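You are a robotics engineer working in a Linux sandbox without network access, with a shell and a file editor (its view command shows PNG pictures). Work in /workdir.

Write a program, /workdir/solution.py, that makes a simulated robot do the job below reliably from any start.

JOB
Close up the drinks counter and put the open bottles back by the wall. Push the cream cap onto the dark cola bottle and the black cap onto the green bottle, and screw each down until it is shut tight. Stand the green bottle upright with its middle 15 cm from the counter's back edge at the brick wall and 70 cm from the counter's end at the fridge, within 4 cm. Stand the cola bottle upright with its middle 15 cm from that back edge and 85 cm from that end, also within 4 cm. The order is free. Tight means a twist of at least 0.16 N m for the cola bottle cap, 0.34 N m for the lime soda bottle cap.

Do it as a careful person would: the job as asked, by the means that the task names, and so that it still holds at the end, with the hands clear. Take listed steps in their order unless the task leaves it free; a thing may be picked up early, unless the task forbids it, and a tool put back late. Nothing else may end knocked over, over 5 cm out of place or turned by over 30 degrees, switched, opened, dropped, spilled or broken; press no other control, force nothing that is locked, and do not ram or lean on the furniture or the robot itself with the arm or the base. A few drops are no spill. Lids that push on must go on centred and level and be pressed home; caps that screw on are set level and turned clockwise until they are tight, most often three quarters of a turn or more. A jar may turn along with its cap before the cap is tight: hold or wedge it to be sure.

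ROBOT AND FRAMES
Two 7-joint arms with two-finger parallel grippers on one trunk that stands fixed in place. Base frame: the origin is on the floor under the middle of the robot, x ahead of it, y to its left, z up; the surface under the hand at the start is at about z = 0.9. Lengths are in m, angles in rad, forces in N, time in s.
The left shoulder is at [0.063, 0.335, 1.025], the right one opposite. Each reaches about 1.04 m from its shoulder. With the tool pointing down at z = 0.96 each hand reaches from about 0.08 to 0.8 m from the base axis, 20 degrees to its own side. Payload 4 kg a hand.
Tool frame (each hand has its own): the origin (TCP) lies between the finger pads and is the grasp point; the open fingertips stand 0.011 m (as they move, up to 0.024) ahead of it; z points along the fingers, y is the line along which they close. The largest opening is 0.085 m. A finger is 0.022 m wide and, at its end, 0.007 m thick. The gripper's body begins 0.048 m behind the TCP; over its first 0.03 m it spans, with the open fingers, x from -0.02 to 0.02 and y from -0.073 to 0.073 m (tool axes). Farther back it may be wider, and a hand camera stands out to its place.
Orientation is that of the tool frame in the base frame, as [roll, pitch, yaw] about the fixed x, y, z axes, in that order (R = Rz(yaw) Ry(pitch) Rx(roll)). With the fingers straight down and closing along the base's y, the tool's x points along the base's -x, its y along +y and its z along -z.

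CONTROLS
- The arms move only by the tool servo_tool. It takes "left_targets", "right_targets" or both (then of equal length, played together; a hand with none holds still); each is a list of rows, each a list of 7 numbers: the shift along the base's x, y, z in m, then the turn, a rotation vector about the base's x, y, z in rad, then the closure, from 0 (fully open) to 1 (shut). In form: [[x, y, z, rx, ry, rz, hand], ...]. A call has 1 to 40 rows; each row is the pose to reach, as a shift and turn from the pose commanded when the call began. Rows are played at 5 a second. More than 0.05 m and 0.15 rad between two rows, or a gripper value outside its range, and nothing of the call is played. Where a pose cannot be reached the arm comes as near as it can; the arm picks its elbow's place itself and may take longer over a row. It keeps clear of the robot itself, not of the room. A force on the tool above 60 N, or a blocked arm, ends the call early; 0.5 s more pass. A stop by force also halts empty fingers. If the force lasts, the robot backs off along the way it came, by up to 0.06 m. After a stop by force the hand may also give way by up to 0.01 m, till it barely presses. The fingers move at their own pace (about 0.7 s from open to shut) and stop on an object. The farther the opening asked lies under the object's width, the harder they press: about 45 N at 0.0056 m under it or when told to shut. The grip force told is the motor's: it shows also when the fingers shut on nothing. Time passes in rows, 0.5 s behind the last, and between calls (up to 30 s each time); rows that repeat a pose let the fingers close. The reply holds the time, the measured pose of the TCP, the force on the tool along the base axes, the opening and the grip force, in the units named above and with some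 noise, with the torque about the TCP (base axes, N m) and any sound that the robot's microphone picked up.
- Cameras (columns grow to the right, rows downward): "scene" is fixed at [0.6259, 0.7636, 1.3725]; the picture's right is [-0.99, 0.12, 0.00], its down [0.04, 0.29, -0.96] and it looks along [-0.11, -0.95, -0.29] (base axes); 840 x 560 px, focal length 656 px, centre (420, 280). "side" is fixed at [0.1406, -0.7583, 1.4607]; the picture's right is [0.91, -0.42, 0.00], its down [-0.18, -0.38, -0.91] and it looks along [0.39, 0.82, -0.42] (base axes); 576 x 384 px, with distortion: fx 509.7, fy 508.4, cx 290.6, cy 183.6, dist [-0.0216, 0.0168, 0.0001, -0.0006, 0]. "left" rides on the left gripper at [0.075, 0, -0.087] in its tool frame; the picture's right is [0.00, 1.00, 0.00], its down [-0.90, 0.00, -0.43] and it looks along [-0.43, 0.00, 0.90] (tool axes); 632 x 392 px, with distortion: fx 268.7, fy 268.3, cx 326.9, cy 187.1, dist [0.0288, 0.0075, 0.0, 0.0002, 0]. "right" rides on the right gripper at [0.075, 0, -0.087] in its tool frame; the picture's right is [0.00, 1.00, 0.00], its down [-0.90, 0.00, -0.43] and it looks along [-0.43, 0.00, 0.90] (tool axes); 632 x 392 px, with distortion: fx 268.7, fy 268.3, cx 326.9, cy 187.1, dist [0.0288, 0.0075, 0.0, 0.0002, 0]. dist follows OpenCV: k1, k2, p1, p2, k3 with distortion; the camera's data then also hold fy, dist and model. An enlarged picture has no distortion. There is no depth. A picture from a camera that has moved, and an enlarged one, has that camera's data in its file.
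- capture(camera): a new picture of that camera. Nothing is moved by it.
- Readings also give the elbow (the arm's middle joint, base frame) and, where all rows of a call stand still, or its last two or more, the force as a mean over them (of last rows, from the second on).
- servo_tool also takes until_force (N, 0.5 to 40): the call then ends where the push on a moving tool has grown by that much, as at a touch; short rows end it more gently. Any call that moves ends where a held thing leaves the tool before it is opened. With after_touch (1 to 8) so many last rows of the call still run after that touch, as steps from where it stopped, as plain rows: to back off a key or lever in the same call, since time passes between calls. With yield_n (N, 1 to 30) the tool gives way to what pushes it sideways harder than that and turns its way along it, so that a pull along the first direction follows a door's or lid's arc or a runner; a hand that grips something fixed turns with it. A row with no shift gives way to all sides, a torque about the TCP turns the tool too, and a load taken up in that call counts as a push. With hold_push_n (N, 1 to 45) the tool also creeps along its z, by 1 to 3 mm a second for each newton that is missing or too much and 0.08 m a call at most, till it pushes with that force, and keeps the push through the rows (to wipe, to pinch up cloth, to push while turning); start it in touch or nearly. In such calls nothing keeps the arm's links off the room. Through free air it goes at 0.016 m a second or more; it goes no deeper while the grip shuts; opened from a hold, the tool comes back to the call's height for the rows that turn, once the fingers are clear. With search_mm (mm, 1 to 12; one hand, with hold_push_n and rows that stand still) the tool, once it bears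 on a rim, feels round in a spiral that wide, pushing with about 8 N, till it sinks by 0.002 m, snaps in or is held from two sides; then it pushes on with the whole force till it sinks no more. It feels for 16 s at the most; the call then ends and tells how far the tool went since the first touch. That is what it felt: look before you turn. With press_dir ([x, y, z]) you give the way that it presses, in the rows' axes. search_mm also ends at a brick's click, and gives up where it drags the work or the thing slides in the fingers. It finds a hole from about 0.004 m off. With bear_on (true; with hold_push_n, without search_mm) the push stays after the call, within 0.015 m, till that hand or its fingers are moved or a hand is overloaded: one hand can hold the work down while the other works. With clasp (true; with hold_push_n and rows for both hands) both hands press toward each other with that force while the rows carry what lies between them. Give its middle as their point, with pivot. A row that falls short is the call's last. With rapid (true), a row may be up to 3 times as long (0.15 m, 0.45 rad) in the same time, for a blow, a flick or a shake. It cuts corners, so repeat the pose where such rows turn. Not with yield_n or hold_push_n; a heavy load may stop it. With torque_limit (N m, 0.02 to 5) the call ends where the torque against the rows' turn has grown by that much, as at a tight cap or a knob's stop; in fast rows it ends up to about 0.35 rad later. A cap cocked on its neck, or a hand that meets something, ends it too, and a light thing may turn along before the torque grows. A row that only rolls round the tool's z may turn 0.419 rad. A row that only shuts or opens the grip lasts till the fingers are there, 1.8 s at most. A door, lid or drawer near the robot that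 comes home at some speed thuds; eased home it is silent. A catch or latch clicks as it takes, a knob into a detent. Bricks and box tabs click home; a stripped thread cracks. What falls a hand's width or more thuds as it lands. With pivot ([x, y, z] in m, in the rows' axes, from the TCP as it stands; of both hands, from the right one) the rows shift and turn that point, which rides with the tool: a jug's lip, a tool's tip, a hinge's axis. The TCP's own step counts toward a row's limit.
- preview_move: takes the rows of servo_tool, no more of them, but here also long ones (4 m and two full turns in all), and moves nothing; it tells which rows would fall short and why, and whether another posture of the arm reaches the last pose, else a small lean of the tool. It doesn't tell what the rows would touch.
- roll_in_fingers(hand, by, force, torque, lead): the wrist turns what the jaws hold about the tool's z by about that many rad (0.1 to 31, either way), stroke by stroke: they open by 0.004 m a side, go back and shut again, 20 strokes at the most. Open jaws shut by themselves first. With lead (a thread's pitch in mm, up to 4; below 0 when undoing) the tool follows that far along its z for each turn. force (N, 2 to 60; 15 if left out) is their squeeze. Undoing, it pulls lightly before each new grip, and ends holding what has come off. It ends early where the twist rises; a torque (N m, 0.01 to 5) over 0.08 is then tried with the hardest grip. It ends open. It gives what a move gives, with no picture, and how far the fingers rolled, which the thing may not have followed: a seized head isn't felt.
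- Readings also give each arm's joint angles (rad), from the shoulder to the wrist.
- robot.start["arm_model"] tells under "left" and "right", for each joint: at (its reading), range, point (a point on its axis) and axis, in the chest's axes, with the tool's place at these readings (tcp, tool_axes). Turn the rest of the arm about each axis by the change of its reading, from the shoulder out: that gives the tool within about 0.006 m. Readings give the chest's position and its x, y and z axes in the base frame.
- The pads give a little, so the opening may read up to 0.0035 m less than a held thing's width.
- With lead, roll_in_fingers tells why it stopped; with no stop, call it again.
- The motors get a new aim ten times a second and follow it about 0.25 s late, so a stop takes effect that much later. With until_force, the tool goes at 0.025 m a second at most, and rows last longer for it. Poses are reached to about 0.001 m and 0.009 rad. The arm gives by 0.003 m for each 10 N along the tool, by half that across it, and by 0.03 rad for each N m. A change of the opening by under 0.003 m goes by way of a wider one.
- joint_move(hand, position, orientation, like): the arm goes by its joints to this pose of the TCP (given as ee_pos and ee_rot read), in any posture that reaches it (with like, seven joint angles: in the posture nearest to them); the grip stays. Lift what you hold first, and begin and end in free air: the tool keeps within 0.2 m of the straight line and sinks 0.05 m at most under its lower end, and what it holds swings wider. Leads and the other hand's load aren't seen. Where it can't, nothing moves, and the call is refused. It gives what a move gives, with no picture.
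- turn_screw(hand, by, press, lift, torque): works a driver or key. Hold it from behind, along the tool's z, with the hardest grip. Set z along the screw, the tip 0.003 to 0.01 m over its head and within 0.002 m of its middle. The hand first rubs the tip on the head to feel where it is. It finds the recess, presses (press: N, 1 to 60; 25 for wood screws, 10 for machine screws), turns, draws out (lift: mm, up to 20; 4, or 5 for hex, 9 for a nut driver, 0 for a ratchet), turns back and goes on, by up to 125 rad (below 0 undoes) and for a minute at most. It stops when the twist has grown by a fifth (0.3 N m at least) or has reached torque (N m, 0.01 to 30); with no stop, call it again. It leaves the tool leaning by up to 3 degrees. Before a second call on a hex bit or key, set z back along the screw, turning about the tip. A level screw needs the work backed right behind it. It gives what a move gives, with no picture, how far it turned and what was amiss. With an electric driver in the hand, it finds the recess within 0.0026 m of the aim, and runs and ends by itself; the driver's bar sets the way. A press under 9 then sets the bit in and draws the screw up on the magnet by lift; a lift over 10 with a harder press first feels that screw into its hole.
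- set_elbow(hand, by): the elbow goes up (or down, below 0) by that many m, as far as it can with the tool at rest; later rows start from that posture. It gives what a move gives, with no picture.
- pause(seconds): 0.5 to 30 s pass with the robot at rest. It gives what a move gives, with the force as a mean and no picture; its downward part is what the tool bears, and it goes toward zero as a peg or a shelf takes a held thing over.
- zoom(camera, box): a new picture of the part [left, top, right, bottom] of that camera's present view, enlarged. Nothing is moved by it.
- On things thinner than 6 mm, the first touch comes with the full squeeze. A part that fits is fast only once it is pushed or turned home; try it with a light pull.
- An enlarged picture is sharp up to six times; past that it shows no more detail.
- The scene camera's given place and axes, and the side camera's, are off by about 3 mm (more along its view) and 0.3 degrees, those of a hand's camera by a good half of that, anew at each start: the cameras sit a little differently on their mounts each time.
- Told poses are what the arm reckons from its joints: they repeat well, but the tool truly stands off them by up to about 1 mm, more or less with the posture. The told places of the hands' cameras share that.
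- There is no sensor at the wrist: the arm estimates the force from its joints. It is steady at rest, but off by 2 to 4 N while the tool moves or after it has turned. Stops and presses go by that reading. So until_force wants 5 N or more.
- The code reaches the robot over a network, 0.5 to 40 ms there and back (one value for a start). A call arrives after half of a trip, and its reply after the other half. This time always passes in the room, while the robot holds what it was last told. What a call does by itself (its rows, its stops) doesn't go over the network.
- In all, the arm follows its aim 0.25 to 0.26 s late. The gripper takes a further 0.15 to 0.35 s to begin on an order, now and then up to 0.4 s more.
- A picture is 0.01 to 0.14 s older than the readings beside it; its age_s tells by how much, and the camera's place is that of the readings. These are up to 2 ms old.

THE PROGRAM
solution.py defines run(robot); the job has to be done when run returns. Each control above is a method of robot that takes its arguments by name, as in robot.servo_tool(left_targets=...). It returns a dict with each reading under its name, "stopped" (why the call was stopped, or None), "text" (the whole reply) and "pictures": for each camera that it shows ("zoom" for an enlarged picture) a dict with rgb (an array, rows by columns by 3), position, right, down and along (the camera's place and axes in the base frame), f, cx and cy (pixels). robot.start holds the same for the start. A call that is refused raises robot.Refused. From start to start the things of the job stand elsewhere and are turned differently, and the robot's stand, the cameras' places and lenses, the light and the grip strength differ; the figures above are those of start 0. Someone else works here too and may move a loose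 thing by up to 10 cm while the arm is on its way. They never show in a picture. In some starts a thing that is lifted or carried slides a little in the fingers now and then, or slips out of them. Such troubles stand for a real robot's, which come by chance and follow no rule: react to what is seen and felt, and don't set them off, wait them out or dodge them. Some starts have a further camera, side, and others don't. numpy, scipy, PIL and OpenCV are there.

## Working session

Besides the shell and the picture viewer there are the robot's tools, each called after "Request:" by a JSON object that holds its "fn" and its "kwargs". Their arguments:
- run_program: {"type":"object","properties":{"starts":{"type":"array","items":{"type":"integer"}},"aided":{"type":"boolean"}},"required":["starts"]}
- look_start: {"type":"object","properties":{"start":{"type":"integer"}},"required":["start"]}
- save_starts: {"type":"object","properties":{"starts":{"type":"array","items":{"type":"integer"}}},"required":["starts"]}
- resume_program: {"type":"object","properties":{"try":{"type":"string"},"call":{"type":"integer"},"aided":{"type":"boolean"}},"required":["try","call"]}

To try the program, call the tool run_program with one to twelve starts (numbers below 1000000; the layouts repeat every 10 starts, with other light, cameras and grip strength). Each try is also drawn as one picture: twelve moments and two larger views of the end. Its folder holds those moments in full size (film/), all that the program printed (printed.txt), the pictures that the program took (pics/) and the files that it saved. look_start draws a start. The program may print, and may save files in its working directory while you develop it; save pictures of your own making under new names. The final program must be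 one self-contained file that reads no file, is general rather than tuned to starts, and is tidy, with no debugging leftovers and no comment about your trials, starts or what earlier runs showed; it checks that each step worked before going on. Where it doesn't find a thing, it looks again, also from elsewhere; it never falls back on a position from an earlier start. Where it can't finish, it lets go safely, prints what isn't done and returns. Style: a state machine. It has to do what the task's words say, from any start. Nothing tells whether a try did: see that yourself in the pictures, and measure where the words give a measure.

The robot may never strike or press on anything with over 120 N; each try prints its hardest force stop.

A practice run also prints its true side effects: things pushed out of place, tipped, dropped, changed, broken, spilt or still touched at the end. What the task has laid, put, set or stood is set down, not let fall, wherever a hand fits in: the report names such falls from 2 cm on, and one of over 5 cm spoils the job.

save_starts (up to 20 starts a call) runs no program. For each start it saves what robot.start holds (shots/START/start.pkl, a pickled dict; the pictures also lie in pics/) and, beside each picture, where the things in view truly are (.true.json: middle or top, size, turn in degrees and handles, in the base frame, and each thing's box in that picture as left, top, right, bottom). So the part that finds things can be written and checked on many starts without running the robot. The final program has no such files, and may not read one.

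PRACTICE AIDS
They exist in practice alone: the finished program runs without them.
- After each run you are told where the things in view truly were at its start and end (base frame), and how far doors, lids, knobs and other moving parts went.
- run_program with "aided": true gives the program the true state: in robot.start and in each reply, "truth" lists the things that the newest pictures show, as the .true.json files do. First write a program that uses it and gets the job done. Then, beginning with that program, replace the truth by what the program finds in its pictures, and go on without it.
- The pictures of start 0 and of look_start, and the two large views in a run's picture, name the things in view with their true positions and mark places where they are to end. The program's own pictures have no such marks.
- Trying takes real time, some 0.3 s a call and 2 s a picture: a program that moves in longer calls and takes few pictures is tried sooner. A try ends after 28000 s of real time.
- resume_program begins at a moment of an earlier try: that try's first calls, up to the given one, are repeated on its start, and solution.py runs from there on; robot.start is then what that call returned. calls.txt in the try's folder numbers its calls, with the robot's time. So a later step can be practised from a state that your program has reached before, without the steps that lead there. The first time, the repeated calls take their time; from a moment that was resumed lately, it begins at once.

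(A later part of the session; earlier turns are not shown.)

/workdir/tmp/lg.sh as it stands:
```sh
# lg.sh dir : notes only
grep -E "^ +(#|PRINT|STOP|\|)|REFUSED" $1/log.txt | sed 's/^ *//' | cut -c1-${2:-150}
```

```bash
cd /workdir; cat dev/wrap.py; cat tmp/ln.sh; cat build.sh; bash tmp/ln.sh runs/031_start26 "lime soda" | head -40 | cut -c1-260
```

```text
# ======================= development only
import pickle, sys, time, traceback
np.set_printoptions(precision=4, suppress=True, linewidth=250)
_N = {'green bottle': 'lime soda bottle', 'cola bottle': 'cola bottle', 'black cap': 'lime soda bottle cap', 'cream cap': 'cola bottle cap'}
_T = {}; _LOG = open('log.txt', 'w')
def _log(*a): print(*a, file=_LOG, flush=True)
def note(*a):
    a = [round(float(x), 4) if isinstance(x, (float, np.floating)) else x for x in a]
    if len(a) > 2 and isinstance(a[1], str) and a[1] in _N and isinstance(a[2], np.ndarray) and _N[a[1]] in _T:
        a.append('ERRmm ' + str((1000 * (a[2] - _T[_N[a[1]]]['centre'][:2])).round(1)))
    _log('      #', *a)
def _state():
    names = [f.name for f in traceback.extract_stack()]
    k = max(i for i, n in enumerate(names) if n == 'run')
    return '/'.join(n for n in names[k + 1:-2] if n not in ('call', 'play', '<listcomp>'))
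class _Proxy:
    def __init__(s, r):
        s._r = r; s.start = r.start; s.Refused = r.Refused; s.n = 0; s._truth(r.start)
    def _truth(s, r):
        for o in r.get('truth') or []:
            if o['name'] in ('coffee stirrer', 'straw'): continue
            old = _T.get(o['name']); _T[o['name']] = o
            if 'centre' in o and ((old is None and o['name'] in _N.values()) or old is not None and (np.abs(np.subtract(old['centre'], o['centre'])).max() > 0.0005 or old.get('tilt') != o.get('tilt') or old.get('yaw') != o.get('yaw'))):
                _log('      T', o['name'], o['centre'], 'yaw', o.get('yaw'), 'tilt', o.get('tilt'))
    def __getattr__(s, name):
        f = getattr(s._r, name)
        def g(**kw):
            s.n += 1
            try: r = f(**kw)
            except s.Refused as e:
                _log(s.n, _state(), 'REFUSED', e); raise
            h = kw.get('hand') or ('left' if 'left_targets' in kw else 'right' if 'right_targets' in kw else None)
            line = f"{s.n} t={r.get('t')} {_state()}"
            if h: line += f" {h[0].upper()} {r[h+'_ee_pos']} F{r[h+'_ft_force']} M{r[h+'_moment']} gap {r[h+'_finger_gap']} {r[h+'_grasp_force']}N el {np.round(r[h+'_elbow'],2)}"
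            _log(line)
            if r.get('stopped'): _log('      STOP', r['stopped'])
            if name not in ('capture', 'zoom'):
                for l in r['text'].split('\n'):
                    if not l.startswith(('stopped', 'left_', 'right_', 't:', 'chest')) and 'joints allow' not in l and l.strip(): _log('      |', l[:260])
            s._truth(r)
            return r
        return g
_init = View.__init__; _count = [0]
def _view(self, picture, robot_balls=(), finger_gap=None):
    _count[0] += 1; p = dict(picture); p['png'] = cv2.imencode('.png', np.asarray(p.pop('rgb')))[1]
    p.update(balls=robot_balls, gap=finger_gap, truth=dict(_T))
    pickle.dump(p, open(f"v{_count[0]:03d}_{_state().split('/')[0]}.pkl", 'wb')); _log('      view', _count[0])
    _init(self, picture, robot_balls, finger_gap)
View.__init__ = _view
_run = run
MOST_HITCHES = min(MOST_HITCHES, DEV_HITCHES)
def run(robot):
    _print = print
    globals()['print'] = lambda *a, **k: (_print(*a, **k), None if 'file' in k else _print('      PRINT', *a, file=_LOG, flush=True))
    _run(_Proxy(robot))
grep -E "T $2 bottle \[|====|#|\||press [LR]" $1/log.txt | sed 's/ el .*//; s/T .* bottle//; s/^ *//; s/ yaw \S*//' | cut -c1-150 | uniq | tr '\n' ';' | sed 's/====/\n/g; s/# leans/\n /g'; echo
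#!/bin/bash
# build.sh dev [hitches] | final
cd /workdir
if [ "$1" = final ]; then cat src/[a-y]_*.py | grep -v '^ *note(' > solution.py
else (cat src/[a-y]_*.py; echo "DEV_HITCHES=${2:-99}"; cat dev/wrap.py $3) > solution.py; fi
python3 -m py_compile solution.py && wc -l solution.py
[0.408, -0.005, 0.998] tilt 0;# edges [1.05  0.005] -0.728;# survey green bottle [ 0.4071 -0.0047] 0.8992 ERRmm [-0.9  0.3];# survey cola bottle [0.6419 0.1525] 0.3066 ERRmm [ 0.9 -0.5];# survey black cap [ 0.411  -0.1654] 0.7085 ERRmm [ 1.  -1.4];# survey cre
  [0.2  0.18 0.15 0.15 0.19 0.23 0.3  0.31 0.33 0.3  0.27];[0.893, -0.023, 0.996] tilt 26;[0.892, -0.023, 0.996] tilt 26;
  [0.22 0.19 0.17 0.16 0.22 0.27 0.32 0.35 0.37 0.35 0.33];[0.872, -0.025, 0.997] tilt 25;| heard: thud;[0.876, 0.059, 0.926] tilt 90;[0.855, 0.086, 0.926] tilt 90;# survey green bottle [0.8004 0.0386] 0.0955 ERRmm [-54.6 -47.4];# survey cola bottle [0.6418 0.
  [0.12 0.14 0.14 0.14 0.14 0.17 0.22 0.24 0.3  0.28 0.22];
  [0.16 0.17 0.18 0.21 0.24 0.36 0.44 0.4  0.33 0.2  0.16];# survey green bottle [0.8003 0.0384] 0.0959 ERRmm [-54.7 -47.6];# survey cola bottle [0.554  0.0198] 0.5562 ERRmm [-1.   0.8];# survey cream cap [0.4114 0.1955] 0.7718 ERRmm [ 1.4 -0.5];# survey green
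  [0.08 0.1  0.21 0.29 0.39 0.44 0.33 0.26 0.19 0.14 0.1 ];# ring cola bottle [0.4745 0.0205] 2.1815 ERRmm [-1.5  1.5];# ring cola bottle [0.4768 0.0188] 2.1119 ERRmm [ 0.8 -0.2];# neck cola bottle [0.4756 0.0196] [-0.0013  0.0006] ERRmm [-0.4  0.6];# cap gras
  [0.08 0.1  0.15 0.23 0.33 0.45 0.34 0.2  0.1  0.05 0.04];# survey green bottle [0.8001 0.0386] 0.0963 ERRmm [-54.9 -47.4];# survey cola bottle [0.5779 0.    ] 0.4902 ERRmm [-0.1  1. ];# survey green bottle [0.8027 0.0414] 0.057 ERRmm [-52.3 -44.6];# survey c
```

```bash
cd /workdir; n=$(grep -n "way \[ 0.4074" runs/031_start26/log.txt | cut -d: -f1); sed -n "$((n-8)),$((n+62))p" runs/031_start26/log.txt | cut -c1-230
```

```text
74 t=165.7 tighten/glide/_follow R [0.4083, -0.0059, 1.1498] F[2.0, -3.5, -3.5] M[0.53, -0.04, -0.55] gap 0.0439 0.0N el [ 0.19 -0.23  1.41]
75 t=167.7 carry/look_from/swing R [0.4501, -0.2202, 1.2409] F[2.6, -1.4, -1.7] M[0.26, 0.14, -0.51] gap 0.0439 0.0N el [ 0.14 -0.31  1.44]
76 t=None carry/look_from/look
      view 21
77 t=None carry/look
      view 22
      # follow cola bottle [0.6139 0.056 ] 0.0338 ERRmm [-27.1 -97. ]
      # follow cream cap [0.4458 0.2813] 0.0681 ERRmm [35.8 85.3]
      # way [ 0.4074 -0.0057 -1.5   ] [ 0.9001 -0.0235  0.15  ] 26
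78 t=170.2 carry/glide/_follow L [0.4078, -0.0028, 0.9869] F[-1.8, 0.5, 4.5] M[0.35, -0.24, -0.17] gap 0.0507 38.4N el [0.35 0.33 1.33]
      T lime soda bottle [0.408, -0.009, 0.998] yaw -70.0 tilt 0
      T lime soda bottle cap [0.408, -0.009, 1.092] yaw 10.0 tilt 0
79 t=177.5 carry/glide/_follow L [0.9002, -0.0234, 0.985] F[0.3, 2.2, -5.1] M[-0.24, -0.73, -0.32] gap 0.0507 38.7N el [0.38 0.1  1.17]
      T lime soda bottle [0.91, -0.022, 0.999] yaw 26.0 tilt 26
      T lime soda bottle cap [0.952, -0.016, 1.083] yaw 103.0 tilt 26
80 t=179.6 carry/stand_bottle/feel_down L [0.9006, -0.0232, 0.982] F[1.1, 0.0, 2.4] M[-0.02, 0.23, 0.0] gap 0.0507 38.6N el [0.38 0.1  1.17]
      STOP stopped in row 8 (left hand): the force on the tool changed by as much as was asked; the commanded pose now lies on the row's line, as far along as the tool got
      T lime soda bottle [0.91, -0.022, 0.996] yaw 26.0 tilt 26
      T lime soda bottle cap [0.952, -0.015, 1.08] yaw 103.0 tilt 26
81 t=183.6 carry/stand_bottle/look_at_bottle/look_from/swing R [0.6499, -0.1499, 1.24] F[3.1, -3.1, -2.3] M[0.42, -0.12, 0.13] gap 0.0439 0.1N el [ 0.13 -0.32  1.44]
      T lime soda bottle cap [0.952, -0.016, 1.08] yaw 103.0 tilt 26
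82 t=None carry/stand_bottle/look_at_bottle/look_from/look
      view 23
      # leans [0.2  0.18 0.15 0.15 0.19 0.23 0.3  0.31 0.33 0.3  0.27]
83 t=184.8 carry/stand_bottle/grip L [0.9006, -0.0232, 0.982] F[1.3, -1.1, 0.4] M[-0.1, 0.27, 0.22] gap 0.0507 24.3N el [0.38 0.1  1.17]
      T lime soda bottle cap [0.952, -0.015, 1.08] yaw 103.0 tilt 26
84 t=188.3 carry/stand_bottle L [0.8831, -0.024, 0.9823] F[5.3, -0.1, 10.7] M[0.06, 0.12, 0.05] gap 0.0507 24.4N el [0.37 0.09 1.18]
      T lime soda bottle [0.893, -0.023, 0.996] yaw 26.0 tilt 26
      T lime soda bottle cap [0.933, -0.016, 1.081] yaw 104.0 tilt 26
85 t=189.2 carry/stand_bottle/look_at_bottle/look_from/swing R [0.65, -0.1499, 1.24] F[2.8, -1.0, -2.3] M[0.3, -0.12, -0.23] gap 0.0439 0.0N el [ 0.14 -0.32  1.44]
      T lime soda bottle [0.892, -0.023, 0.996] yaw 26.0 tilt 26
86 t=None carry/stand_bottle/look_at_bottle/look_from/look
      view 24
      # leans [0.22 0.19 0.17 0.16 0.22 0.27 0.32 0.35 0.37 0.35 0.33]
87 t=190.4 carry/stand_bottle/grip L [0.8827, -0.0243, 0.9823] F[4.9, -0.2, 10.1] M[0.0, 0.17, 0.03] gap 0.0507 24.0N el [0.37 0.09 1.18]
      T lime soda bottle cap [0.932, -0.016, 1.081] yaw 104.0 tilt 26
88 t=194.0 carry/stand_bottle L [0.8625, -0.0269, 0.9821] F[4.5, 0.0, 7.6] M[0.07, -0.21, 0.0] gap 0.0507 24.5N el [0.36 0.09 1.2 ]
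      T lime soda bottle [0.872, -0.025, 0.997] yaw 25.0 tilt 25
      T lime soda bottle cap [0.911, -0.018, 1.082] yaw 104.0 tilt 25
89 t=196.1 carry/stand_bottle/grip L [0.8625, -0.0268, 0.9821] F[1.1, -0.5, 0.0] M[0.0, 0.13, -0.02] gap 0.0616 0.0N el [0.36 0.09 1.2 ]
      | heard: thud
      T lime soda bottle [0.876, 0.059, 0.926] yaw -51.0 tilt 90
      T lime soda bottle cap [0.95, 0.118, 0.927] yaw -51.0 tilt 90
90 t=200.2 let_go/swing R [0.1995, -0.5596, 1.2403] F[2.5, -4.1, -0.4] M[0.72, 0.07, -0.5] gap 0.0439 0.1N el [ 0.04 -0.31  1.44]
      T lime soda bottle [0.855, 0.086, 0.926] yaw 130.0 tilt 90
      T lime soda bottle cap [0.928, 0.145, 0.927] yaw -51.0 tilt 90
91 t=201.7 let_go/grip L [0.8625, -0.0268, 0.9822] F[1.1, -1.3, 0.2] M[-0.08, 0.09, 0.11] gap 0.0853 0.0N el [0.36 0.09 1.2 ]
92 t=203.6 let_go/glide/_follow L [0.7993, -0.0391, 0.9702] F[1.0, -1.9, -0.1] M[-0.05, 0.05, 0.2] gap 0.0853 0.1N el [0.33 0.08 1.23]
93 t=204.9 let_go/glide/_follow L [0.8038, -0.0352, 0.9821] F[1.7, -2.6, 0.1] M[0.12, 0.01, 0.37] gap 0.0853 0.1N el [0.33 0.08 1.23]
94 t=207.0 let_go/glide/_follow L [0.8023, -0.0358, 1.1997] F[0.7, -0.3, 0.9] M[-0.16, 0.11, -0.04] gap 0.0853 0.1N el [0.29 0.13 1.32]
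95 t=212.4 let_go/swing L [0.6595, 0.2604, 1.2503] F[2.4, -1.4, 1.2] M[0.12, 0.15, 0.04] gap 0.0853 0.0N el [0.1  0.33 1.44]
96 t=213.3 survey/grip L [0.6597, 0.2601, 1.2501] F[2.0, -1.1, 1.3] M[-0.01, 0.24, 0.14] gap 0.0853 0.2N el [0.1  0.33 1.44]
97 t=217.2 survey/look_from/swing L [0.5599, 0.1602, 1.2302] F[0.9, -1.3, 2.9] M[0.07, 0.41, 0.11] gap 0.0853 0.1N el [0.02 0.36 1.44]
98 t=None survey/look_from/look
      view 25
99 t=222.4 survey/look_from/swing L [0.5197, 0.2, 1.2502] F[2.1, -1.3, 2.6] M[-0.09, 0.75, 0.14] gap 0.0853 0.1N el [0.06 0.34 1.45]
100 t=None survey/look_from/look
      view 26
101 t=225.1 survey/look_from/swing L [0.45, 0.2205, 1.24] F[0.3, 0.6, 3.1] M[-0.29, 0.39, 0.0] gap 0.0853 0.1N el [0.14 0.32 1.44]
102 t=None survey/look_from/look
      view 27
103 t=226.7 survey/grip R [0.2, -0.56, 1.24] F[0.8, -2.8, -0.7] M[0.31, -0.16, -0.59] gap 0.0853 0.1N el [ 0.04 -0.31  1.45]
104 t=230.7 survey/look_from/swing R [0.4502, -0.2194, 1.2397] F[0.3, -5.0, -1.2] M[0.73, -0.38, -0.37] gap 0.0853 0.1N el [ 0.14 -0.31  1.44]
105 t=None survey/look_from/look
      view 28
106 t=233.3 survey/look_from/swing R [0.5203, -0.1996, 1.2499] F[1.5, -3.1, -1.2] M[0.45, -0.11, -0.18] gap 0.0853 0.1N el [ 0.06 -0.34  1.45]
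107 t=None survey/look_from/look
      view 29
108 t=238.4 survey/look_from/swing R [0.5601, -0.1598, 1.2295] F[3.7, -1.6, -1.1] M[0.18, -0.06, -0.03] gap 0.0853 0.0N el [ 0.08 -0.31  1.44]
109 t=None survey/look_from/look
      view 30
```

```bash
cd /workdir; n=$(grep -n "way \[ 0.6408" runs/031_start26/log.txt | cut -d: -f1); sed -n "$((n-10)),$((n+34))p" runs/031_start26/log.txt | cut -c1-170 | grep -v "view\|t=None"; ls dev; cat dev/res.py
```

```text
      # approach cola bottle [0.6424 0.152 ] 0.5135 ERRmm [ 1.4 -1. ]
151 t=330.1 take_bottle/glide/_follow L [0.6412, 0.1537, 0.97] F[-1.0, -0.6, 3.3] M[0.18, 0.41, 0.01] gap 0.0853 0.0N el [0.36 0.37 1.32]
152 t=332.1 take_bottle/grip_bottle/grip L [0.6411, 0.1534, 0.97] F[-1.3, 0.0, 3.5] M[0.16, 0.44, -0.05] gap 0.0572 39.2N el [0.36 0.37 1.32]
153 t=336.1 carry/look_from/swing R [0.45, -0.2194, 1.2404] F[2.7, -3.6, 0.0] M[0.57, 0.13, -0.4] gap 0.0853 0.1N el [ 0.14 -0.31  1.44]
      # follow cream cap [0.4103 0.1921] 0.7235 ERRmm [ 0.3 -3.9]
      # way [ 0.6408  0.1535 -0.75  ] [ 0.5808 -0.0065 -0.75  ] 9
156 t=338.9 carry/glide/_follow L [0.6405, 0.1537, 0.986] F[0.5, -1.5, -1.5] M[0.05, 0.28, -0.14] gap 0.0572 40.0N el [0.34 0.37 1.33]
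      T cola bottle [0.64, 0.153, 1.003] yaw -71.0 tilt 1
157 t=341.6 carry/glide/_follow L [0.5819, -0.0058, 0.9894] F[0.9, 1.3, 5.9] M[0.42, 0.2, -0.07] gap 0.0564 36.7N el [0.34 0.26 1.33]
      T cola bottle [0.576, -0.001, 0.99] yaw -85.0 tilt 18
158 t=343.2 carry/stand_bottle/feel_down L [0.5817, -0.0068, 0.9895] F[1.7, 0.6, 0.8] M[0.18, -0.11, 0.12] gap 0.0559 36.9N el [0.34 0.26 1.33]
      STOP stopped in row 5 (left hand): the force on the tool changed by as much as was asked; the commanded pose now lies on the row's line, as far along as the tool go
      T cola bottle [0.576, -0.002, 0.99] yaw -85.0 tilt 18
159 t=349.4 carry/stand_bottle/look_at_bottle/look_from/swing R [0.5499, -0.2501, 1.2396] F[2.3, -0.3, -0.9] M[0.1, -0.03, -0.26] gap 0.0853 0.1N el [ 0.22 -0.39  1.41]
      T cola bottle [0.575, -0.002, 0.99] yaw -86.0 tilt 19
      # leans [0.12 0.14 0.14 0.14 0.14 0.17 0.22 0.24 0.3  0.28 0.22]
161 t=350.5 carry/stand_bottle/grip L [0.5807, -0.0068, 0.9895] F[-0.9, -2.3, 1.0] M[0.25, 0.0, 0.32] gap 0.0559 24.2N el [0.34 0.26 1.33]
      T cola bottle [0.575, -0.002, 0.99] yaw -86.0 tilt 18
162 t=354.0 carry/stand_bottle L [0.5681, 0.0073, 0.9879] F[3.5, -1.1, 11.9] M[0.18, -0.13, 0.15] gap 0.0551 21.5N el [0.34 0.26 1.33]
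      T cola bottle [0.563, 0.011, 0.989] yaw -87.0 tilt 8
163 t=354.9 carry/stand_bottle/look_at_bottle/look_from/swing R [0.5502, -0.2497, 1.24] F[1.6, -0.9, -1.8] M[0.18, -0.24, -0.28] gap 0.0853 0.1N el [ 0.23 -0.4   1.4 ]
      # leans [0.16 0.17 0.18 0.21 0.24 0.36 0.44 0.4  0.33 0.2  0.16]
165 t=356.9 carry/stand_bottle/grip L [0.568, 0.0075, 0.988] F[1.2, -1.8, 0.6] M[0.13, 0.01, 0.22] gap 0.066 0.1N el [0.35 0.26 1.33]
      T cola bottle [0.555, 0.019, 0.987] yaw -87.0 tilt 0
166 t=360.8 let_go/swing R [0.1999, -0.5599, 1.2398] F[1.3, -2.2, -1.7] M[0.42, -0.02, -0.48] gap 0.0853 0.0N el [ 0.04 -0.31  1.45]
167 t=362.5 let_go/grip L [0.568, 0.0076, 0.988] F[1.0, -0.8, 1.0] M[0.08, 0.03, 0.02] gap 0.0853 0.1N el [0.34 0.27 1.33]
168 t=364.2 let_go/glide/_follow L [0.522, 0.0484, 0.9791] F[0.4, -0.8, -0.1] M[-0.03, -0.08, -0.01] gap 0.0853 0.1N el [0.34 0.29 1.33]
169 t=365.4 let_go/glide/_follow L [0.5237, 0.048, 0.9884] F[2.4, 0.4, 0.2] M[0.08, 0.06, -0.32] gap 0.0853 0.0N el [0.34 0.29 1.34]
170 t=368.2 let_go/glide/_follow L [0.5241, 0.0473, 1.1995] F[-0.5, -0.3, 0.1] M[-0.12, 0.04, 0.14] gap 0.0853 0.0N el [0.08 0.33 1.44]
171 t=370.6 let_go/swing L [0.6598, 0.2593, 1.2496] F[0.9, -0.9, -2.5] M[-0.02, -0.33, 0.19] gap 0.0853 0.0N el [0.1  0.34 1.44]
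172 t=372.2 survey/grip L [0.6596, 0.2603, 1.2503] F[3.2, -0.8, -1.4] M[0.04, -0.22, 0.0] gap 0.0853 0.1N el [0.1  0.34 1.44]
173 t=376.2 survey/look_from/swing L [0.5595, 0.1603, 1.23] F[1.9, 1.3, -0.3] M[-0.02, -0.06, 0.01] gap 0.0853 0.1N el [0.02 0.36 1.44]
175 t=381.4 survey/look_from/swing L [0.5204, 0.1996, 1.2496] F[0.9, 0.5, 0.5] M[-0.13, 0.12, 0.09] gap 0.0853 0.1N el [0.06 0.34 1.45]
base.py
cock.py
drop.py
e1.py
e2.py
e3.py
e4.py
e5.py
e6.py
e7.py
flip.py
kin.py
lean.py
res.py
seg.py
tilt.py
wrap.py
x.py
def resumed(robot):
    job = Job(robot); H = job.hands
    h = min(HANDS, key=lambda k: H.pose(k)[2]); job.holder, job.capper = h, OTHER[h]; H.closure[h] = 1.0
    H.look(job.capper); H.look(h)
    for b in job.bottles:
        if _N[b.name] in _T: b.xy = np.array(_T[_N[b.name]]['centre'][:2])
        if _N[b.cap_name] in _T: b.cap_xy = np.array(_T[_N[b.cap_name]]['centre'][:2])
    job.bottle = min(job.seen_bottles(), key=lambda b: norm(b.xy - H.pose(h)[:2]))
    job.spot = H.pose(h)[[0, 1, 3]]; job.holds_bottle = True
    wall = FLOOR_PLAN[..., 0] > 1.0
    job.counter = Counter(np.array([1.05, 0.0]), -0.8, 0.18, wall, wall)
    return job
```

```bash
cd /workdir; cat tmp/hb.py; python3 tmp/hb.py runs/031_* runs/013_* | cut -c1-200 | head -70
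```

```text
import sys,re,numpy as np
for d in sys.argv[1:]:
    out=[]; pos=None
    for l in open(d+'/log.txt'):
        if l[0].isdigit():
            m=re.match(r'(\d+) \S+ carry/glide . (\[.*?\])',l); pos=np.array(eval(m[2])) if m else None; n=l.split()[0]
        m=re.match(r' +T (.*bottle) (\[.*\]) yaw (\S+) tilt (\S+)',l)
        if m and pos is not None:
            p=np.array(eval(m[2])); e=1000*(p-pos-(0,0,0.028 if 'lime' in m[1] else 0.0175))
            if abs(e[0])<50: out.append(f"{n}{m[1][0]}:z{1000*(pos[2]-.97):.0f} d{np.hypot(*e[:2]):.0f},{e[2]:.0f} t{m[4]}")
    print(d[5:],' | '.join(out))
031_start20 
031_start21 
031_start22 
031_start23 
031_start24 
031_start25 
031_start26 
031_start27 
031_start28 
031_start29 
013_start10 33l:z12 d3,0 t0 | 34l:z12 d3,-0 t0 | 79l:z12 d2,-0 t0 | 80l:z12 d2,-1 t0 | 118c:z12 d1,-0 t1 | 119c:z13 d2,-0 t0 | 166c:z12 d1,0 t0 | 167c:z13 d1,-0 t0
013_start11 34l:z12 d6,0 t1 | 35l:z13 d6,0 t0 | 75c:z12 d5,-0 t1 | 76c:z13 d5,-1 t1 | 121c:z12 d5,1 t0 | 122c:z13 d5,1 t1 | 123c:z12 d4,1 t0 | 162l:z13 d1,0 t1 | 163l:z11 d1,-0 t0 | 208l:z12 d1,-0 t0 
013_start12 33l:z11 d1,-1 t0 | 34l:z12 d2,-1 t0 | 81l:z12 d3,0 t1 | 82l:z12 d3,0 t1 | 122c:z12 d1,-0 t0 | 123c:z12 d1,-0 t1 | 180c:z12 d1,-9 t0 | 181c:z12 d3,-9 t16 | 219c:z11 d2,0 t0 | 220c:z13 d1,-0
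013_start13 34c:z11 d1,-1 t1 | 35c:z13 d1,-0 t1 | 80c:z13 d1,-0 t0 | 81c:z12 d1,1 t0 | 119l:z12 d2,-1 t0 | 120l:z12 d2,0 t1 | 172l:z13 d3,0 t0 | 173l:z4 d2,-1 t1
013_start14 34c:z12 d1,1 t0 | 35c:z12 d0,1 t0 | 80c:z12 d0,-0 t1 | 81c:z12 d0,-0 t0 | 119l:z12 d1,0 t0 | 120l:z12 d1,-1 t0 | 209l:z12 d8,-1 t0 | 210l:z12 d9,-1 t0 | 237l:z12 d9,0 t0 | 238l:z12 d9,0 t0
013_start15 33l:z11 d1,-0 t0 | 34l:z12 d0,0 t0 | 79l:z12 d1,0 t1 | 80l:z12 d1,0 t1 | 118c:z11 d3,0 t1 | 119c:z12 d2,0 t0 | 164c:z12 d2,-1 t0 | 165c:z12 d2,-1 t0
013_start16 79l:z12 d3,-1 t0 | 80l:z12 d2,-1 t0 | 118c:z12 d5,-0 t0 | 119c:z13 d6,-0 t0 | 182c:z12 d2,-1 t0 | 183c:z11 d2,-3 t1 | 231c:z12 d2,1 t0 | 232c:z12 d0,-12 t1
013_start17 33l:z12 d1,-1 t0 | 34l:z11 d1,-1 t0 | 79l:z12 d0,0 t0 | 80l:z12 d1,0 t0 | 120c:z12 d1,-0 t0 | 121c:z12 d1,-0 t0 | 159c:z12 d1,-1 t0 | 160c:z12 d1,-0 t0 | 206c:z12 d1,-1 t0 | 207c:z12 d1,-1
013_start18 33l:z12 d2,-1 t1 | 34l:z12 d2,-0 t0 | 81l:z12 d1,0 t0 | 82l:z14 d2,-1 t0 | 120c:z12 d4,-0 t0 | 121c:z12 d4,-0 t0 | 166c:z12 d4,-0 t0 | 167c:z12 d4,1 t0
013_start19 34c:z12 d2,-0 t0 | 35c:z12 d2,0 t0 | 80c:z12 d1,0 t0 | 81c:z11 d2,1 t0 | 119l:z12 d1,-0 t1 | 120l:z12 d1,0 t0 | 165l:z12 d1,0 t0 | 166l:z11 d1,-0 t1
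```

```bash
cd /workdir; sed -i 's#carry/glide \. #carry/glide\\S* . #' tmp/hb.py; python3 tmp/hb.py runs/031_* | cut -c1-330; cat dev/lean.py; cat dev/tilt.py | head -40; sed -n 75,82p runs/031_start26/calls.txt | cut -c1-200
```

```text
031_start20 33l:z16 d1,-0 t1 | 34l:z16 d1,-0 t0 | 86l:z16 d0,0 t0 | 87l:z17 d1,-0 t0 | 127c:z15 d4,-0 t0 | 128c:z16 d5,0 t1 | 243c:z16 d1,-0 t0 | 244c:z16 d0,-0 t1 | 284c:z15 d3,-0 t0 | 285c:z17 d3,-1 t0
031_start21 33l:z16 d1,-1 t0 | 34l:z15 d1,-0 t0 | 74c:z17 d1,1 t0 | 75c:z16 d2,1 t0 | 127c:z16 d1,-0 t0 | 128c:z17 d1,-0 t0 | 168l:z16 d1,-1 t0 | 169l:z16 d0,-1 t0 | 228l:z17 d1,0 t0 | 229l:z15 d1,0 t0
031_start22 33l:z15 d5,-0 t1 | 34l:z16 d5,0 t0 | 88l:z16 d6,-0 t0 | 89l:z15 d5,-0 t0 | 131c:z16 d2,-1 t0 | 132c:z16 d2,-0 t0 | 185c:z16 d1,0 t0 | 186c:z16 d1,1 t0
031_start23 34c:z15 d5,-1 t0 | 35c:z17 d4,-1 t0 | 87c:z15 d5,0 t0 | 88c:z16 d4,-4 t2 | 128l:z16 d7,0 t0 | 129l:z16 d6,-0 t0 | 171l:z17 d7,0 t0 | 172l:z16 d7,-1 t1 | 232l:z16 d5,-0 t0 | 233l:z15 d8,-8 t3
031_start24 34c:z16 d5,-1 t1 | 35c:z16 d4,-0 t0 | 87c:z15 d5,0 t0 | 88c:z17 d5,-0 t0 | 128l:z16 d3,0 t0 | 129l:z16 d3,0 t0 | 191l:z16 d1,1 t0 | 192l:z15 d0,1 t0
031_start25 34c:z17 d2,1 t0 | 35c:z15 d2,0 t0 | 88c:z16 d2,0 t0 | 89c:z16 d3,-0 t0 | 130l:z16 d3,-4 t1 | 131l:z16 d3,-3 t1 | 189l:z16 d2,0 t0 | 190l:z16 d2,-1 t0
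031_start26 78l:z17 d6,-17 t0 | 79l:z15 d10,-14 t26 | 156c:z16 d1,-1 t1 | 157c:z19 d8,-17 t18 | 230c:z16 d1,0 t1 | 231c:z16 d1,-0 t0 | 283c:z16 d2,0 t1 | 284c:z16 d1,0 t0
031_start27 33l:z16 d1,0 t1 | 34l:z16 d1,-1 t1 | 87l:z16 d1,-0 t0 | 88l:z17 d2,-4 t1 | 130c:z15 d1,-0 t0 | 131c:z16 d2,-5 t0 | 171c:z16 d5,0 t0 | 172c:z15 d4,0 t0 | 230c:z16 d4,-0 t0 | 231c:z16 d6,-16 t0
031_start28 33l:z16 d1,0 t1 | 34l:z16 d1,-0 t1 | 85l:z17 d2,-1 t0 | 86l:z16 d1,-6 t2 | 126c:z16 d2,-1 t1 | 127c:z17 d1,-0 t0 | 181c:z16 d2,1 t0 | 182c:z17 d1,1 t0
031_start29 34c:z16 d0,-1 t0 | 35c:z15 d1,-1 t0 | 87c:z16 d0,-0 t0 | 88c:z15 d3,-10 t4 | 128l:z16 d1,0 t0 | 129l:z15 d1,-0 t0 | 180l:z16 d1,0 t0 | 181l:z17 d2,-0 t1
def run(robot):
    robot = _Proxy(robot); job = resumed(robot); H = job.hands; h = job.holder; b = job.bottle; b.cap_on = _T[_N[b.cap_name]]['centre'][2] > 1.0
    def press(shift):
        H.grip(h, H.gap(h) - 0.0042)
        H.play(h, np.outer(np.append(np.zeros(3), np.linspace(0, shift, 12)), (*along(H.pose(h)[3]), 0, 0, 0, 0)), hold_push_n=12, press_dir=[0, 0, -1])
        H.grip(h, 0.0)
    for tilt in (0.42, 0.2, 0.0):
        _log('==== LEAN', tilt)
        H.grip(h, 0.07); H.look(h); job.spot[:2] = b.xy = np.array(_T[_N[b.name]]['centre'][:2])
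        p = holding(job.spot)
        def go(*poses):
            try: H.glide(h, *poses, speed=0.05)
            except Hitch: H.glide(h, poses[-1], speed=0.05)
        go(p + (0, 0, 0.005, 0, 0), p + (0, 0, 0.005, 0, tilt)); H.grip(h, 0.0)
        go(p + (0, 0, 0.018, 0, tilt), p + (0, 0, 0.018, 0, 0)); H.feel_down(h, 0.024)
        note('lean', find_lean(job.look_at_bottle(), b, H.pose(h)))
        press(0.09 * max(tilt, 0.2))
        note('lean', find_lean(job.look_at_bottle(), b, H.pose(h)))
    for tilt in (0.2, 0.4):
        p = H.pose(h); p[4] = HOLD_PITCH
        go(H.pose(h) + (0, 0, 0.015, 0, 0), p + (0, 0, 0.015, 0, tilt)); H.feel_down(h, 0.024)
        note('lean', find_lean(job.look_at_bottle(), b, H.pose(h)))
def run(robot):
    robot = _Proxy(robot)
    job = Job(robot); H = job.hands
    h = min(HANDS, key=lambda k: H.pose(k)[2]); o = OTHER[h]; H.closure[h] = 1.0
    p0 = H.pose(h); g = H.gap(h)
    H.look(h)
    def lean(d, under):
        H.grip(h, g - under)
        H.play(h, np.linspace((0, 0, -0.001, 0, 0, 0), (*(d * along(p0[3])), -0.005, 0, 0, 0), 10))
        H.grip(h, 0.0)
        H.glide(h, H.pose(h) + (0, 0, 0.008, 0, 0), speed=0.04)
        H.look(h)
        H.feel_down(h, 0.02)
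    for under, seq in ((0.002, (0.012, 0.012, -0.024)), (0.002, (-0.015, 0.015)), (0.0012, (0.03, -0.03)), (0.0012, (-0.028, 0.028))):
        H.grip(h, 0.07)
        H.glide(h, H.pose(h) * (1, 1, 0, 1, 1) + (0, 0, 0.982, 0, 0), speed=0.04)
        H.grip(h, 0.0); H.look(h)
        for d in seq: lean(d, under)
75 167.7 s joint_move
76 167.7 s capture
77 167.8 s capture
78 170.2 s servo_tool
79 177.5 s servo_tool
80 179.6 s servo_tool
81 183.6 s joint_move
82 183.6 s capture
```

```bash
cd /workdir; cat tmp/ld.py tmp/pm.py; ls runs/031_start26/*carry*; python3 tmp/pm.py tmp/m1.png 3 632 runs/031_start26/v022_carry.pkl runs/031_start26/v023_carry.pkl runs/031_start26/v024_carry.pkl $(ls runs/031_start26/*carry* | sed -n 7,9p)
```

```text
import pickle,glob,json,sys,time,os
src=''.join(open(f).read() for f in sorted(glob.glob('/workdir/src/[a-y]_*.py')))
exec(compile(src,'sol','exec'))
np.set_printoptions(precision=4,suppress=True,linewidth=200)
def survey(d):
    st=pickle.load(open(d+'/start.pkl','rb'))
    ps=[st['pictures']['left'],st['pictures']['right']]+[pickle.load(open(f,'rb')) for f in sorted(glob.glob(d+'/p0*.pkl'))]
    return st,ps,[View(p,(),0.085) for p in ps],{o['name']:o for o in st['truth']}
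NAMES={'green bottle':'lime soda bottle','cola bottle':'cola bottle'}
def note(*a): pass
def lv(f):
    p=pickle.load(open(f,'rb')); p['rgb']=cv2.imdecode(p['png'],1); v=View(p,p['balls'],p['gap']); v.p=p; return v
import pickle,sys,glob,numpy as np,cv2,os
# montage of pickled pictures: pm.py out cols scale files...
out,cols,W=sys.argv[1],int(sys.argv[2]),int(sys.argv[3]); ims=[]
for f in sys.argv[4:]:
    p=pickle.load(open(f,'rb')) if f.endswith('pkl') else 0; im=(p['rgb'] if 'rgb' in p else cv2.imdecode(p['png'],1))[:,:,::-1].copy() if f.endswith('pkl') else cv2.imread(f)
    H=int(W*392/632); s=min(W/im.shape[1],H/im.shape[0])
    im=cv2.resize(im,None,fx=s,fy=s,interpolation=cv2.INTER_AREA); o=np.zeros((H,W,3),np.uint8); o[:im.shape[0],:im.shape[1]]=im[:H,:W]
    cv2.putText(o,f.split('/')[1][-9:]+' '+os.path.basename(f)[:-4],(5,16),0,0.5,(0,255,255),1); ims.append(o)
while len(ims)%cols: ims.append(ims[0]*0)
cv2.imwrite(out,np.vstack([np.hstack(ims[i:i+cols]) for i in range(0,len(ims),cols)]))
runs/031_start26/v012_carry.pkl
runs/031_start26/v013_carry.pkl
runs/031_start26/v021_carry.pkl
runs/031_start26/v022_carry.pkl
runs/031_start26/v023_carry.pkl
runs/031_start26/v024_carry.pkl
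runs/031_start26/v047_carry.pkl
runs/031_start26/v048_carry.pkl
runs/031_start26/v049_carry.pkl
runs/031_start26/v050_carry.pkl
runs/031_start26/v073_carry.pkl
runs/031_start26/v074_carry.pkl
runs/031_start26/v075_carry.pkl
runs/031_start26/v083_carry.pkl
runs/031_start26/v084_carry.pkl
runs/031_start26/v085_carry.pkl
```

View /workdir/tmp/m1.png

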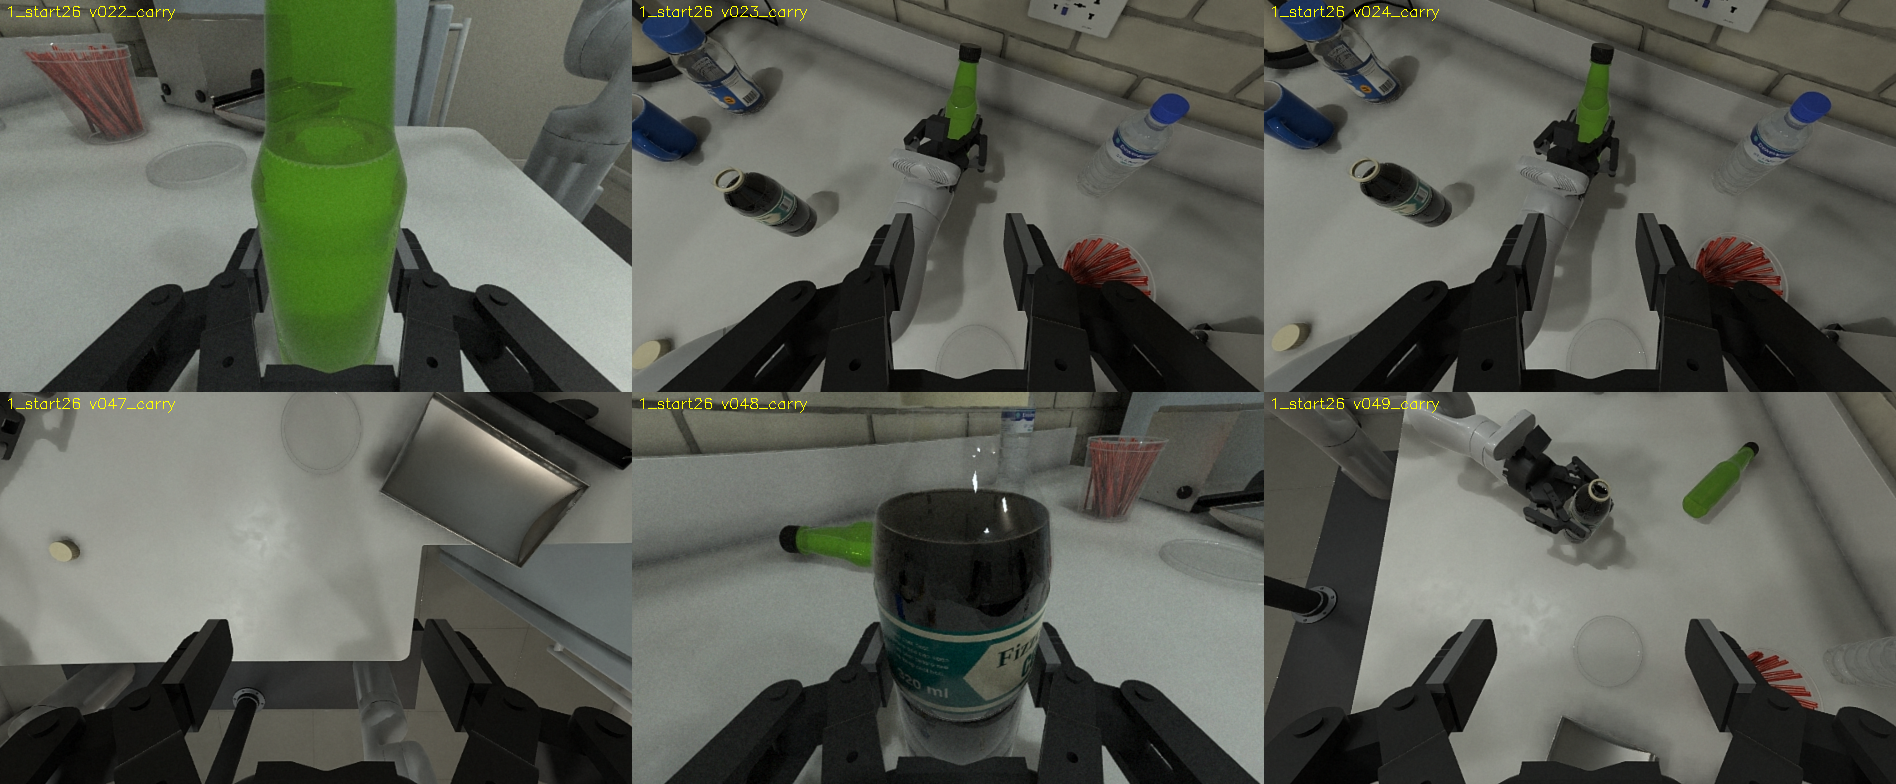

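```bash
cd /workdir; bash tmp/lg.sh runs/031_start20 | cut -c1-150 | sed -n '30,100p'; for d in runs/031_*; do echo $d $(grep "grip_bottle/grip" $d/log.txt | awk '{printf "%s:%s/%s ", $1, $(NF-5), $(NF-4)}' | sed 's/el//g') ; done
```

```text
STOP stopped in row 12 (right hand): the torque grew by the amount asked; the commanded pose is now the measured one
# twist 1.045 0.3861
# follow cola bottle [0.5426 0.1111] 0.4956 ERRmm [2.6 0.1]
# follow cream cap [0.4124 0.0868] 0.4272 ERRmm [ 2.4 -3.2]
# way [ 0.4784 -0.0765 -0.3   ] [ 0.8922 -0.1234 -0.    ] 22
STOP stopped in row 23 (left hand): the force on the tool changed by as much as was asked; the commanded pose now lies on the row's line, as far along
# leans [0.2  0.22 0.27 0.35 0.41 0.37 0.31 0.25 0.15 0.14 0.15]
# survey green bottle [ 0.8925 -0.1232] 0.8867 ERRmm [0.5 0.8]
# survey cola bottle [0.5416 0.1079] 0.3661 ERRmm [ 1.6 -3.1]
# survey cream cap [0.4131 0.0885] 0.6855 ERRmm [ 3.1 -1.5]
# option cola bottle left 3.1925
# option cola bottle right 1.6344
# approach ring cola bottle [0.539  0.1162] 0.2687 2.245 ERRmm [-1.   5.2]
# approach ring cola bottle [0.539  0.1159] 0.375 2.1962 ERRmm [-1.   4.9]
# approach cola bottle [0.5389 0.1188] 0.6074 ERRmm [-1.1  7.8]
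# approach cola bottle [0.5404 0.1269] 0.5907 ERRmm [ 0.4 15.9]
# follow green bottle [ 0.7625 -0.2532] 0.0 ERRmm [-129.5 -129.2]
# follow cream cap [0.413  0.0892] 0.629 ERRmm [ 3.  -0.8]
# way [0.538  0.1161 1.35  ] [0.258  0.0161 1.95  ] 16
STOP stopped in row 20 (right hand): the force on the tool changed by as much as was asked; the commanded pose now lies on the row's line, as far alon
PRINT carry: a pose is out of reach
# survey green bottle [ 0.8923 -0.1234] 0.8888 ERRmm [0.3 0.6]
# survey cola bottle [0.2611 0.0017] 0.2294 ERRmm [  0.1 -11.3]
# survey cream cap [0.4129 0.0886] 0.6862 ERRmm [ 2.9 -1.4]
# option cola bottle left 3.436
# option cola bottle right 2.1537
# approach ring cola bottle [0.2575 0.0164] 0.2344 2.1176 ERRmm [-3.5  3.4]
PRINT take_bottle: the cola bottle is no longer where it was
# survey green bottle [ 0.8923 -0.1232] 0.88 ERRmm [0.3 0.8]
# survey cola bottle [0.262  0.0001] 0.2236 ERRmm [  1.  -12.9]
# survey cream cap [0.4131 0.0883] 0.6887 ERRmm [ 3.1 -1.7]
# option cola bottle left 3.4238
# option cola bottle right 2.2108
# approach ring cola bottle [0.2577 0.0166] 0.2449 2.1025 ERRmm [-3.3  3.6]
PRINT take_bottle: the cola bottle is no longer where it was
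# survey green bottle [ 0.8925 -0.1233] 0.8878 ERRmm [0.5 0.7]
# survey cola bottle [0.2625 0.0015] 0.2335 ERRmm [  1.5 -11.5]
# survey cream cap [0.4129 0.0888] 0.6924 ERRmm [ 2.9 -1.2]
# option cola bottle left 3.4253
# option cola bottle right 2.1526
# approach ring cola bottle [0.2573 0.0167] 0.2432 2.1008 ERRmm [-3.7  3.7]
PRINT take_bottle: the cola bottle is no longer where it was
# survey green bottle [ 0.8926 -0.1232] 0.8904 ERRmm [0.6 0.8]
# survey cola bottle [0.2624 0.0073] 0.2132 ERRmm [ 1.4 -5.7]
# survey cream cap [0.4131 0.0885] 0.6878 ERRmm [ 3.1 -1.5]
# option cola bottle left 3.4319
# option cola bottle right 1.9043
# approach ring cola bottle [0.2585 0.0128] 0.1695 2.3084 ERRmm [-2.5 -0.2]
# approach ring cola bottle [0.2582 0.0132] 0.27 2.0974 ERRmm [-2.8  0.2]
# approach cola bottle [0.2595 0.0133] 0.3925 ERRmm [-1.5  0.3]
# approach cola bottle [0.2536 0.0072] 0.3926 ERRmm [-7.4 -5.8]
# follow green bottle [ 0.7626 -0.2532] 0.0 ERRmm [-129.4 -129.2]
# follow cream cap [0.4128 0.0879] 0.6852 ERRmm [ 2.8 -2.1]
# way [ 0.2563  0.014  -1.95  ] [ 0.5963 -0.006  -1.2   ] 18
STOP stopped in row 20 (left hand): the force on the tool changed by as much as was asked; the commanded pose now lies on the row's line, as far along
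# leans [0.19 0.23 0.27 0.39 0.44 0.5  0.5  0.49 0.41 0.3  0.17]
# survey green bottle [ 0.8927 -0.1234] 0.8821 ERRmm [0.7 0.6]
# survey cola bottle [ 0.5978 -0.0077] 0.5034 ERRmm [ 1.8 -0.7]
# survey cream cap [0.4132 0.0887] 0.6991 ERRmm [ 3.2 -1.3]
# option cola bottle left 3.4711
# option cola bottle right 1.654
# approach ring cola bottle [ 0.5976 -0.0019] 0.2586 2.2176 ERRmm [1.6 5.1]
# approach ring cola bottle [ 0.5971 -0.0027] 0.3532 2.1296 ERRmm [1.1 4.3]
# approach cola bottle [ 0.5984 -0.0007] 0.551 ERRmm [2.4 6.3]
# approach cola bottle [0.6025 0.0044] 0.4512 ERRmm [ 6.5 11.4]
# follow green bottle [ 0.7627 -0.2534] 0.0 ERRmm [-129.3 -129.4]
# follow cream cap [0.413  0.0892] 0.6406 ERRmm [ 3.  -0.8]
# way [ 0.597  -0.0026  0.9   ] [0.257  0.0174 1.95  ] 18
STOP stopped in row 18 (right hand): the force on the tool changed by as much as was asked; the commanded pose now lies on the row's line, as far alon
PRINT carry: a pose is out of reach
# survey green bottle [ 0.8924 -0.1233] 0.8909 ERRmm [0.4 0.7]
runs/031_start20 29:38.4N/ 40:0.0519/38.8N 123:/[ 239:0.0568/39.1N 280:38.4N/
runs/031_start21 29:0.0525/42.0N 70:/[ 81:41.3N/ 164:0.0508/41.4N 175:0.0505/41.4N
runs/031_start22 29:0.0516/22.4N 40:0.0516/22.6N 127:0.0564/22.9N 138:0.0564/22.8N
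runs/031_start23 30:34.3N/ 41:34.6N/ 124:34.4N/ 167:0.0508/34.1N 178:0.0504/34.4N
runs/031_start24 30:23.9N/ 41:23.6N/ 124:0.0515/23.9N 140:0.0515/23.5N
runs/031_start25 30:27.0N/ 41:26.8N/ 126:0.0524/27.0N 137:0.052/26.8N
runs/031_start26 29:0.0525/39.8N 152:0.0572/39.2N 226:39.6N/ 237:39.4N/
runs/031_start27 29:33.1N/ 40:0.0517/33.3N 126:0.0571/33.3N 167:33.9N/ 178:33.5N/
runs/031_start28 29:0.0511/27.5N 40:0.0511/27.9N 122:28.5N/ 133:/[
runs/031_start29 30:37.2N/ 41:36.5N/ 124:37.1N/ 135:0.0509/36.7N
```

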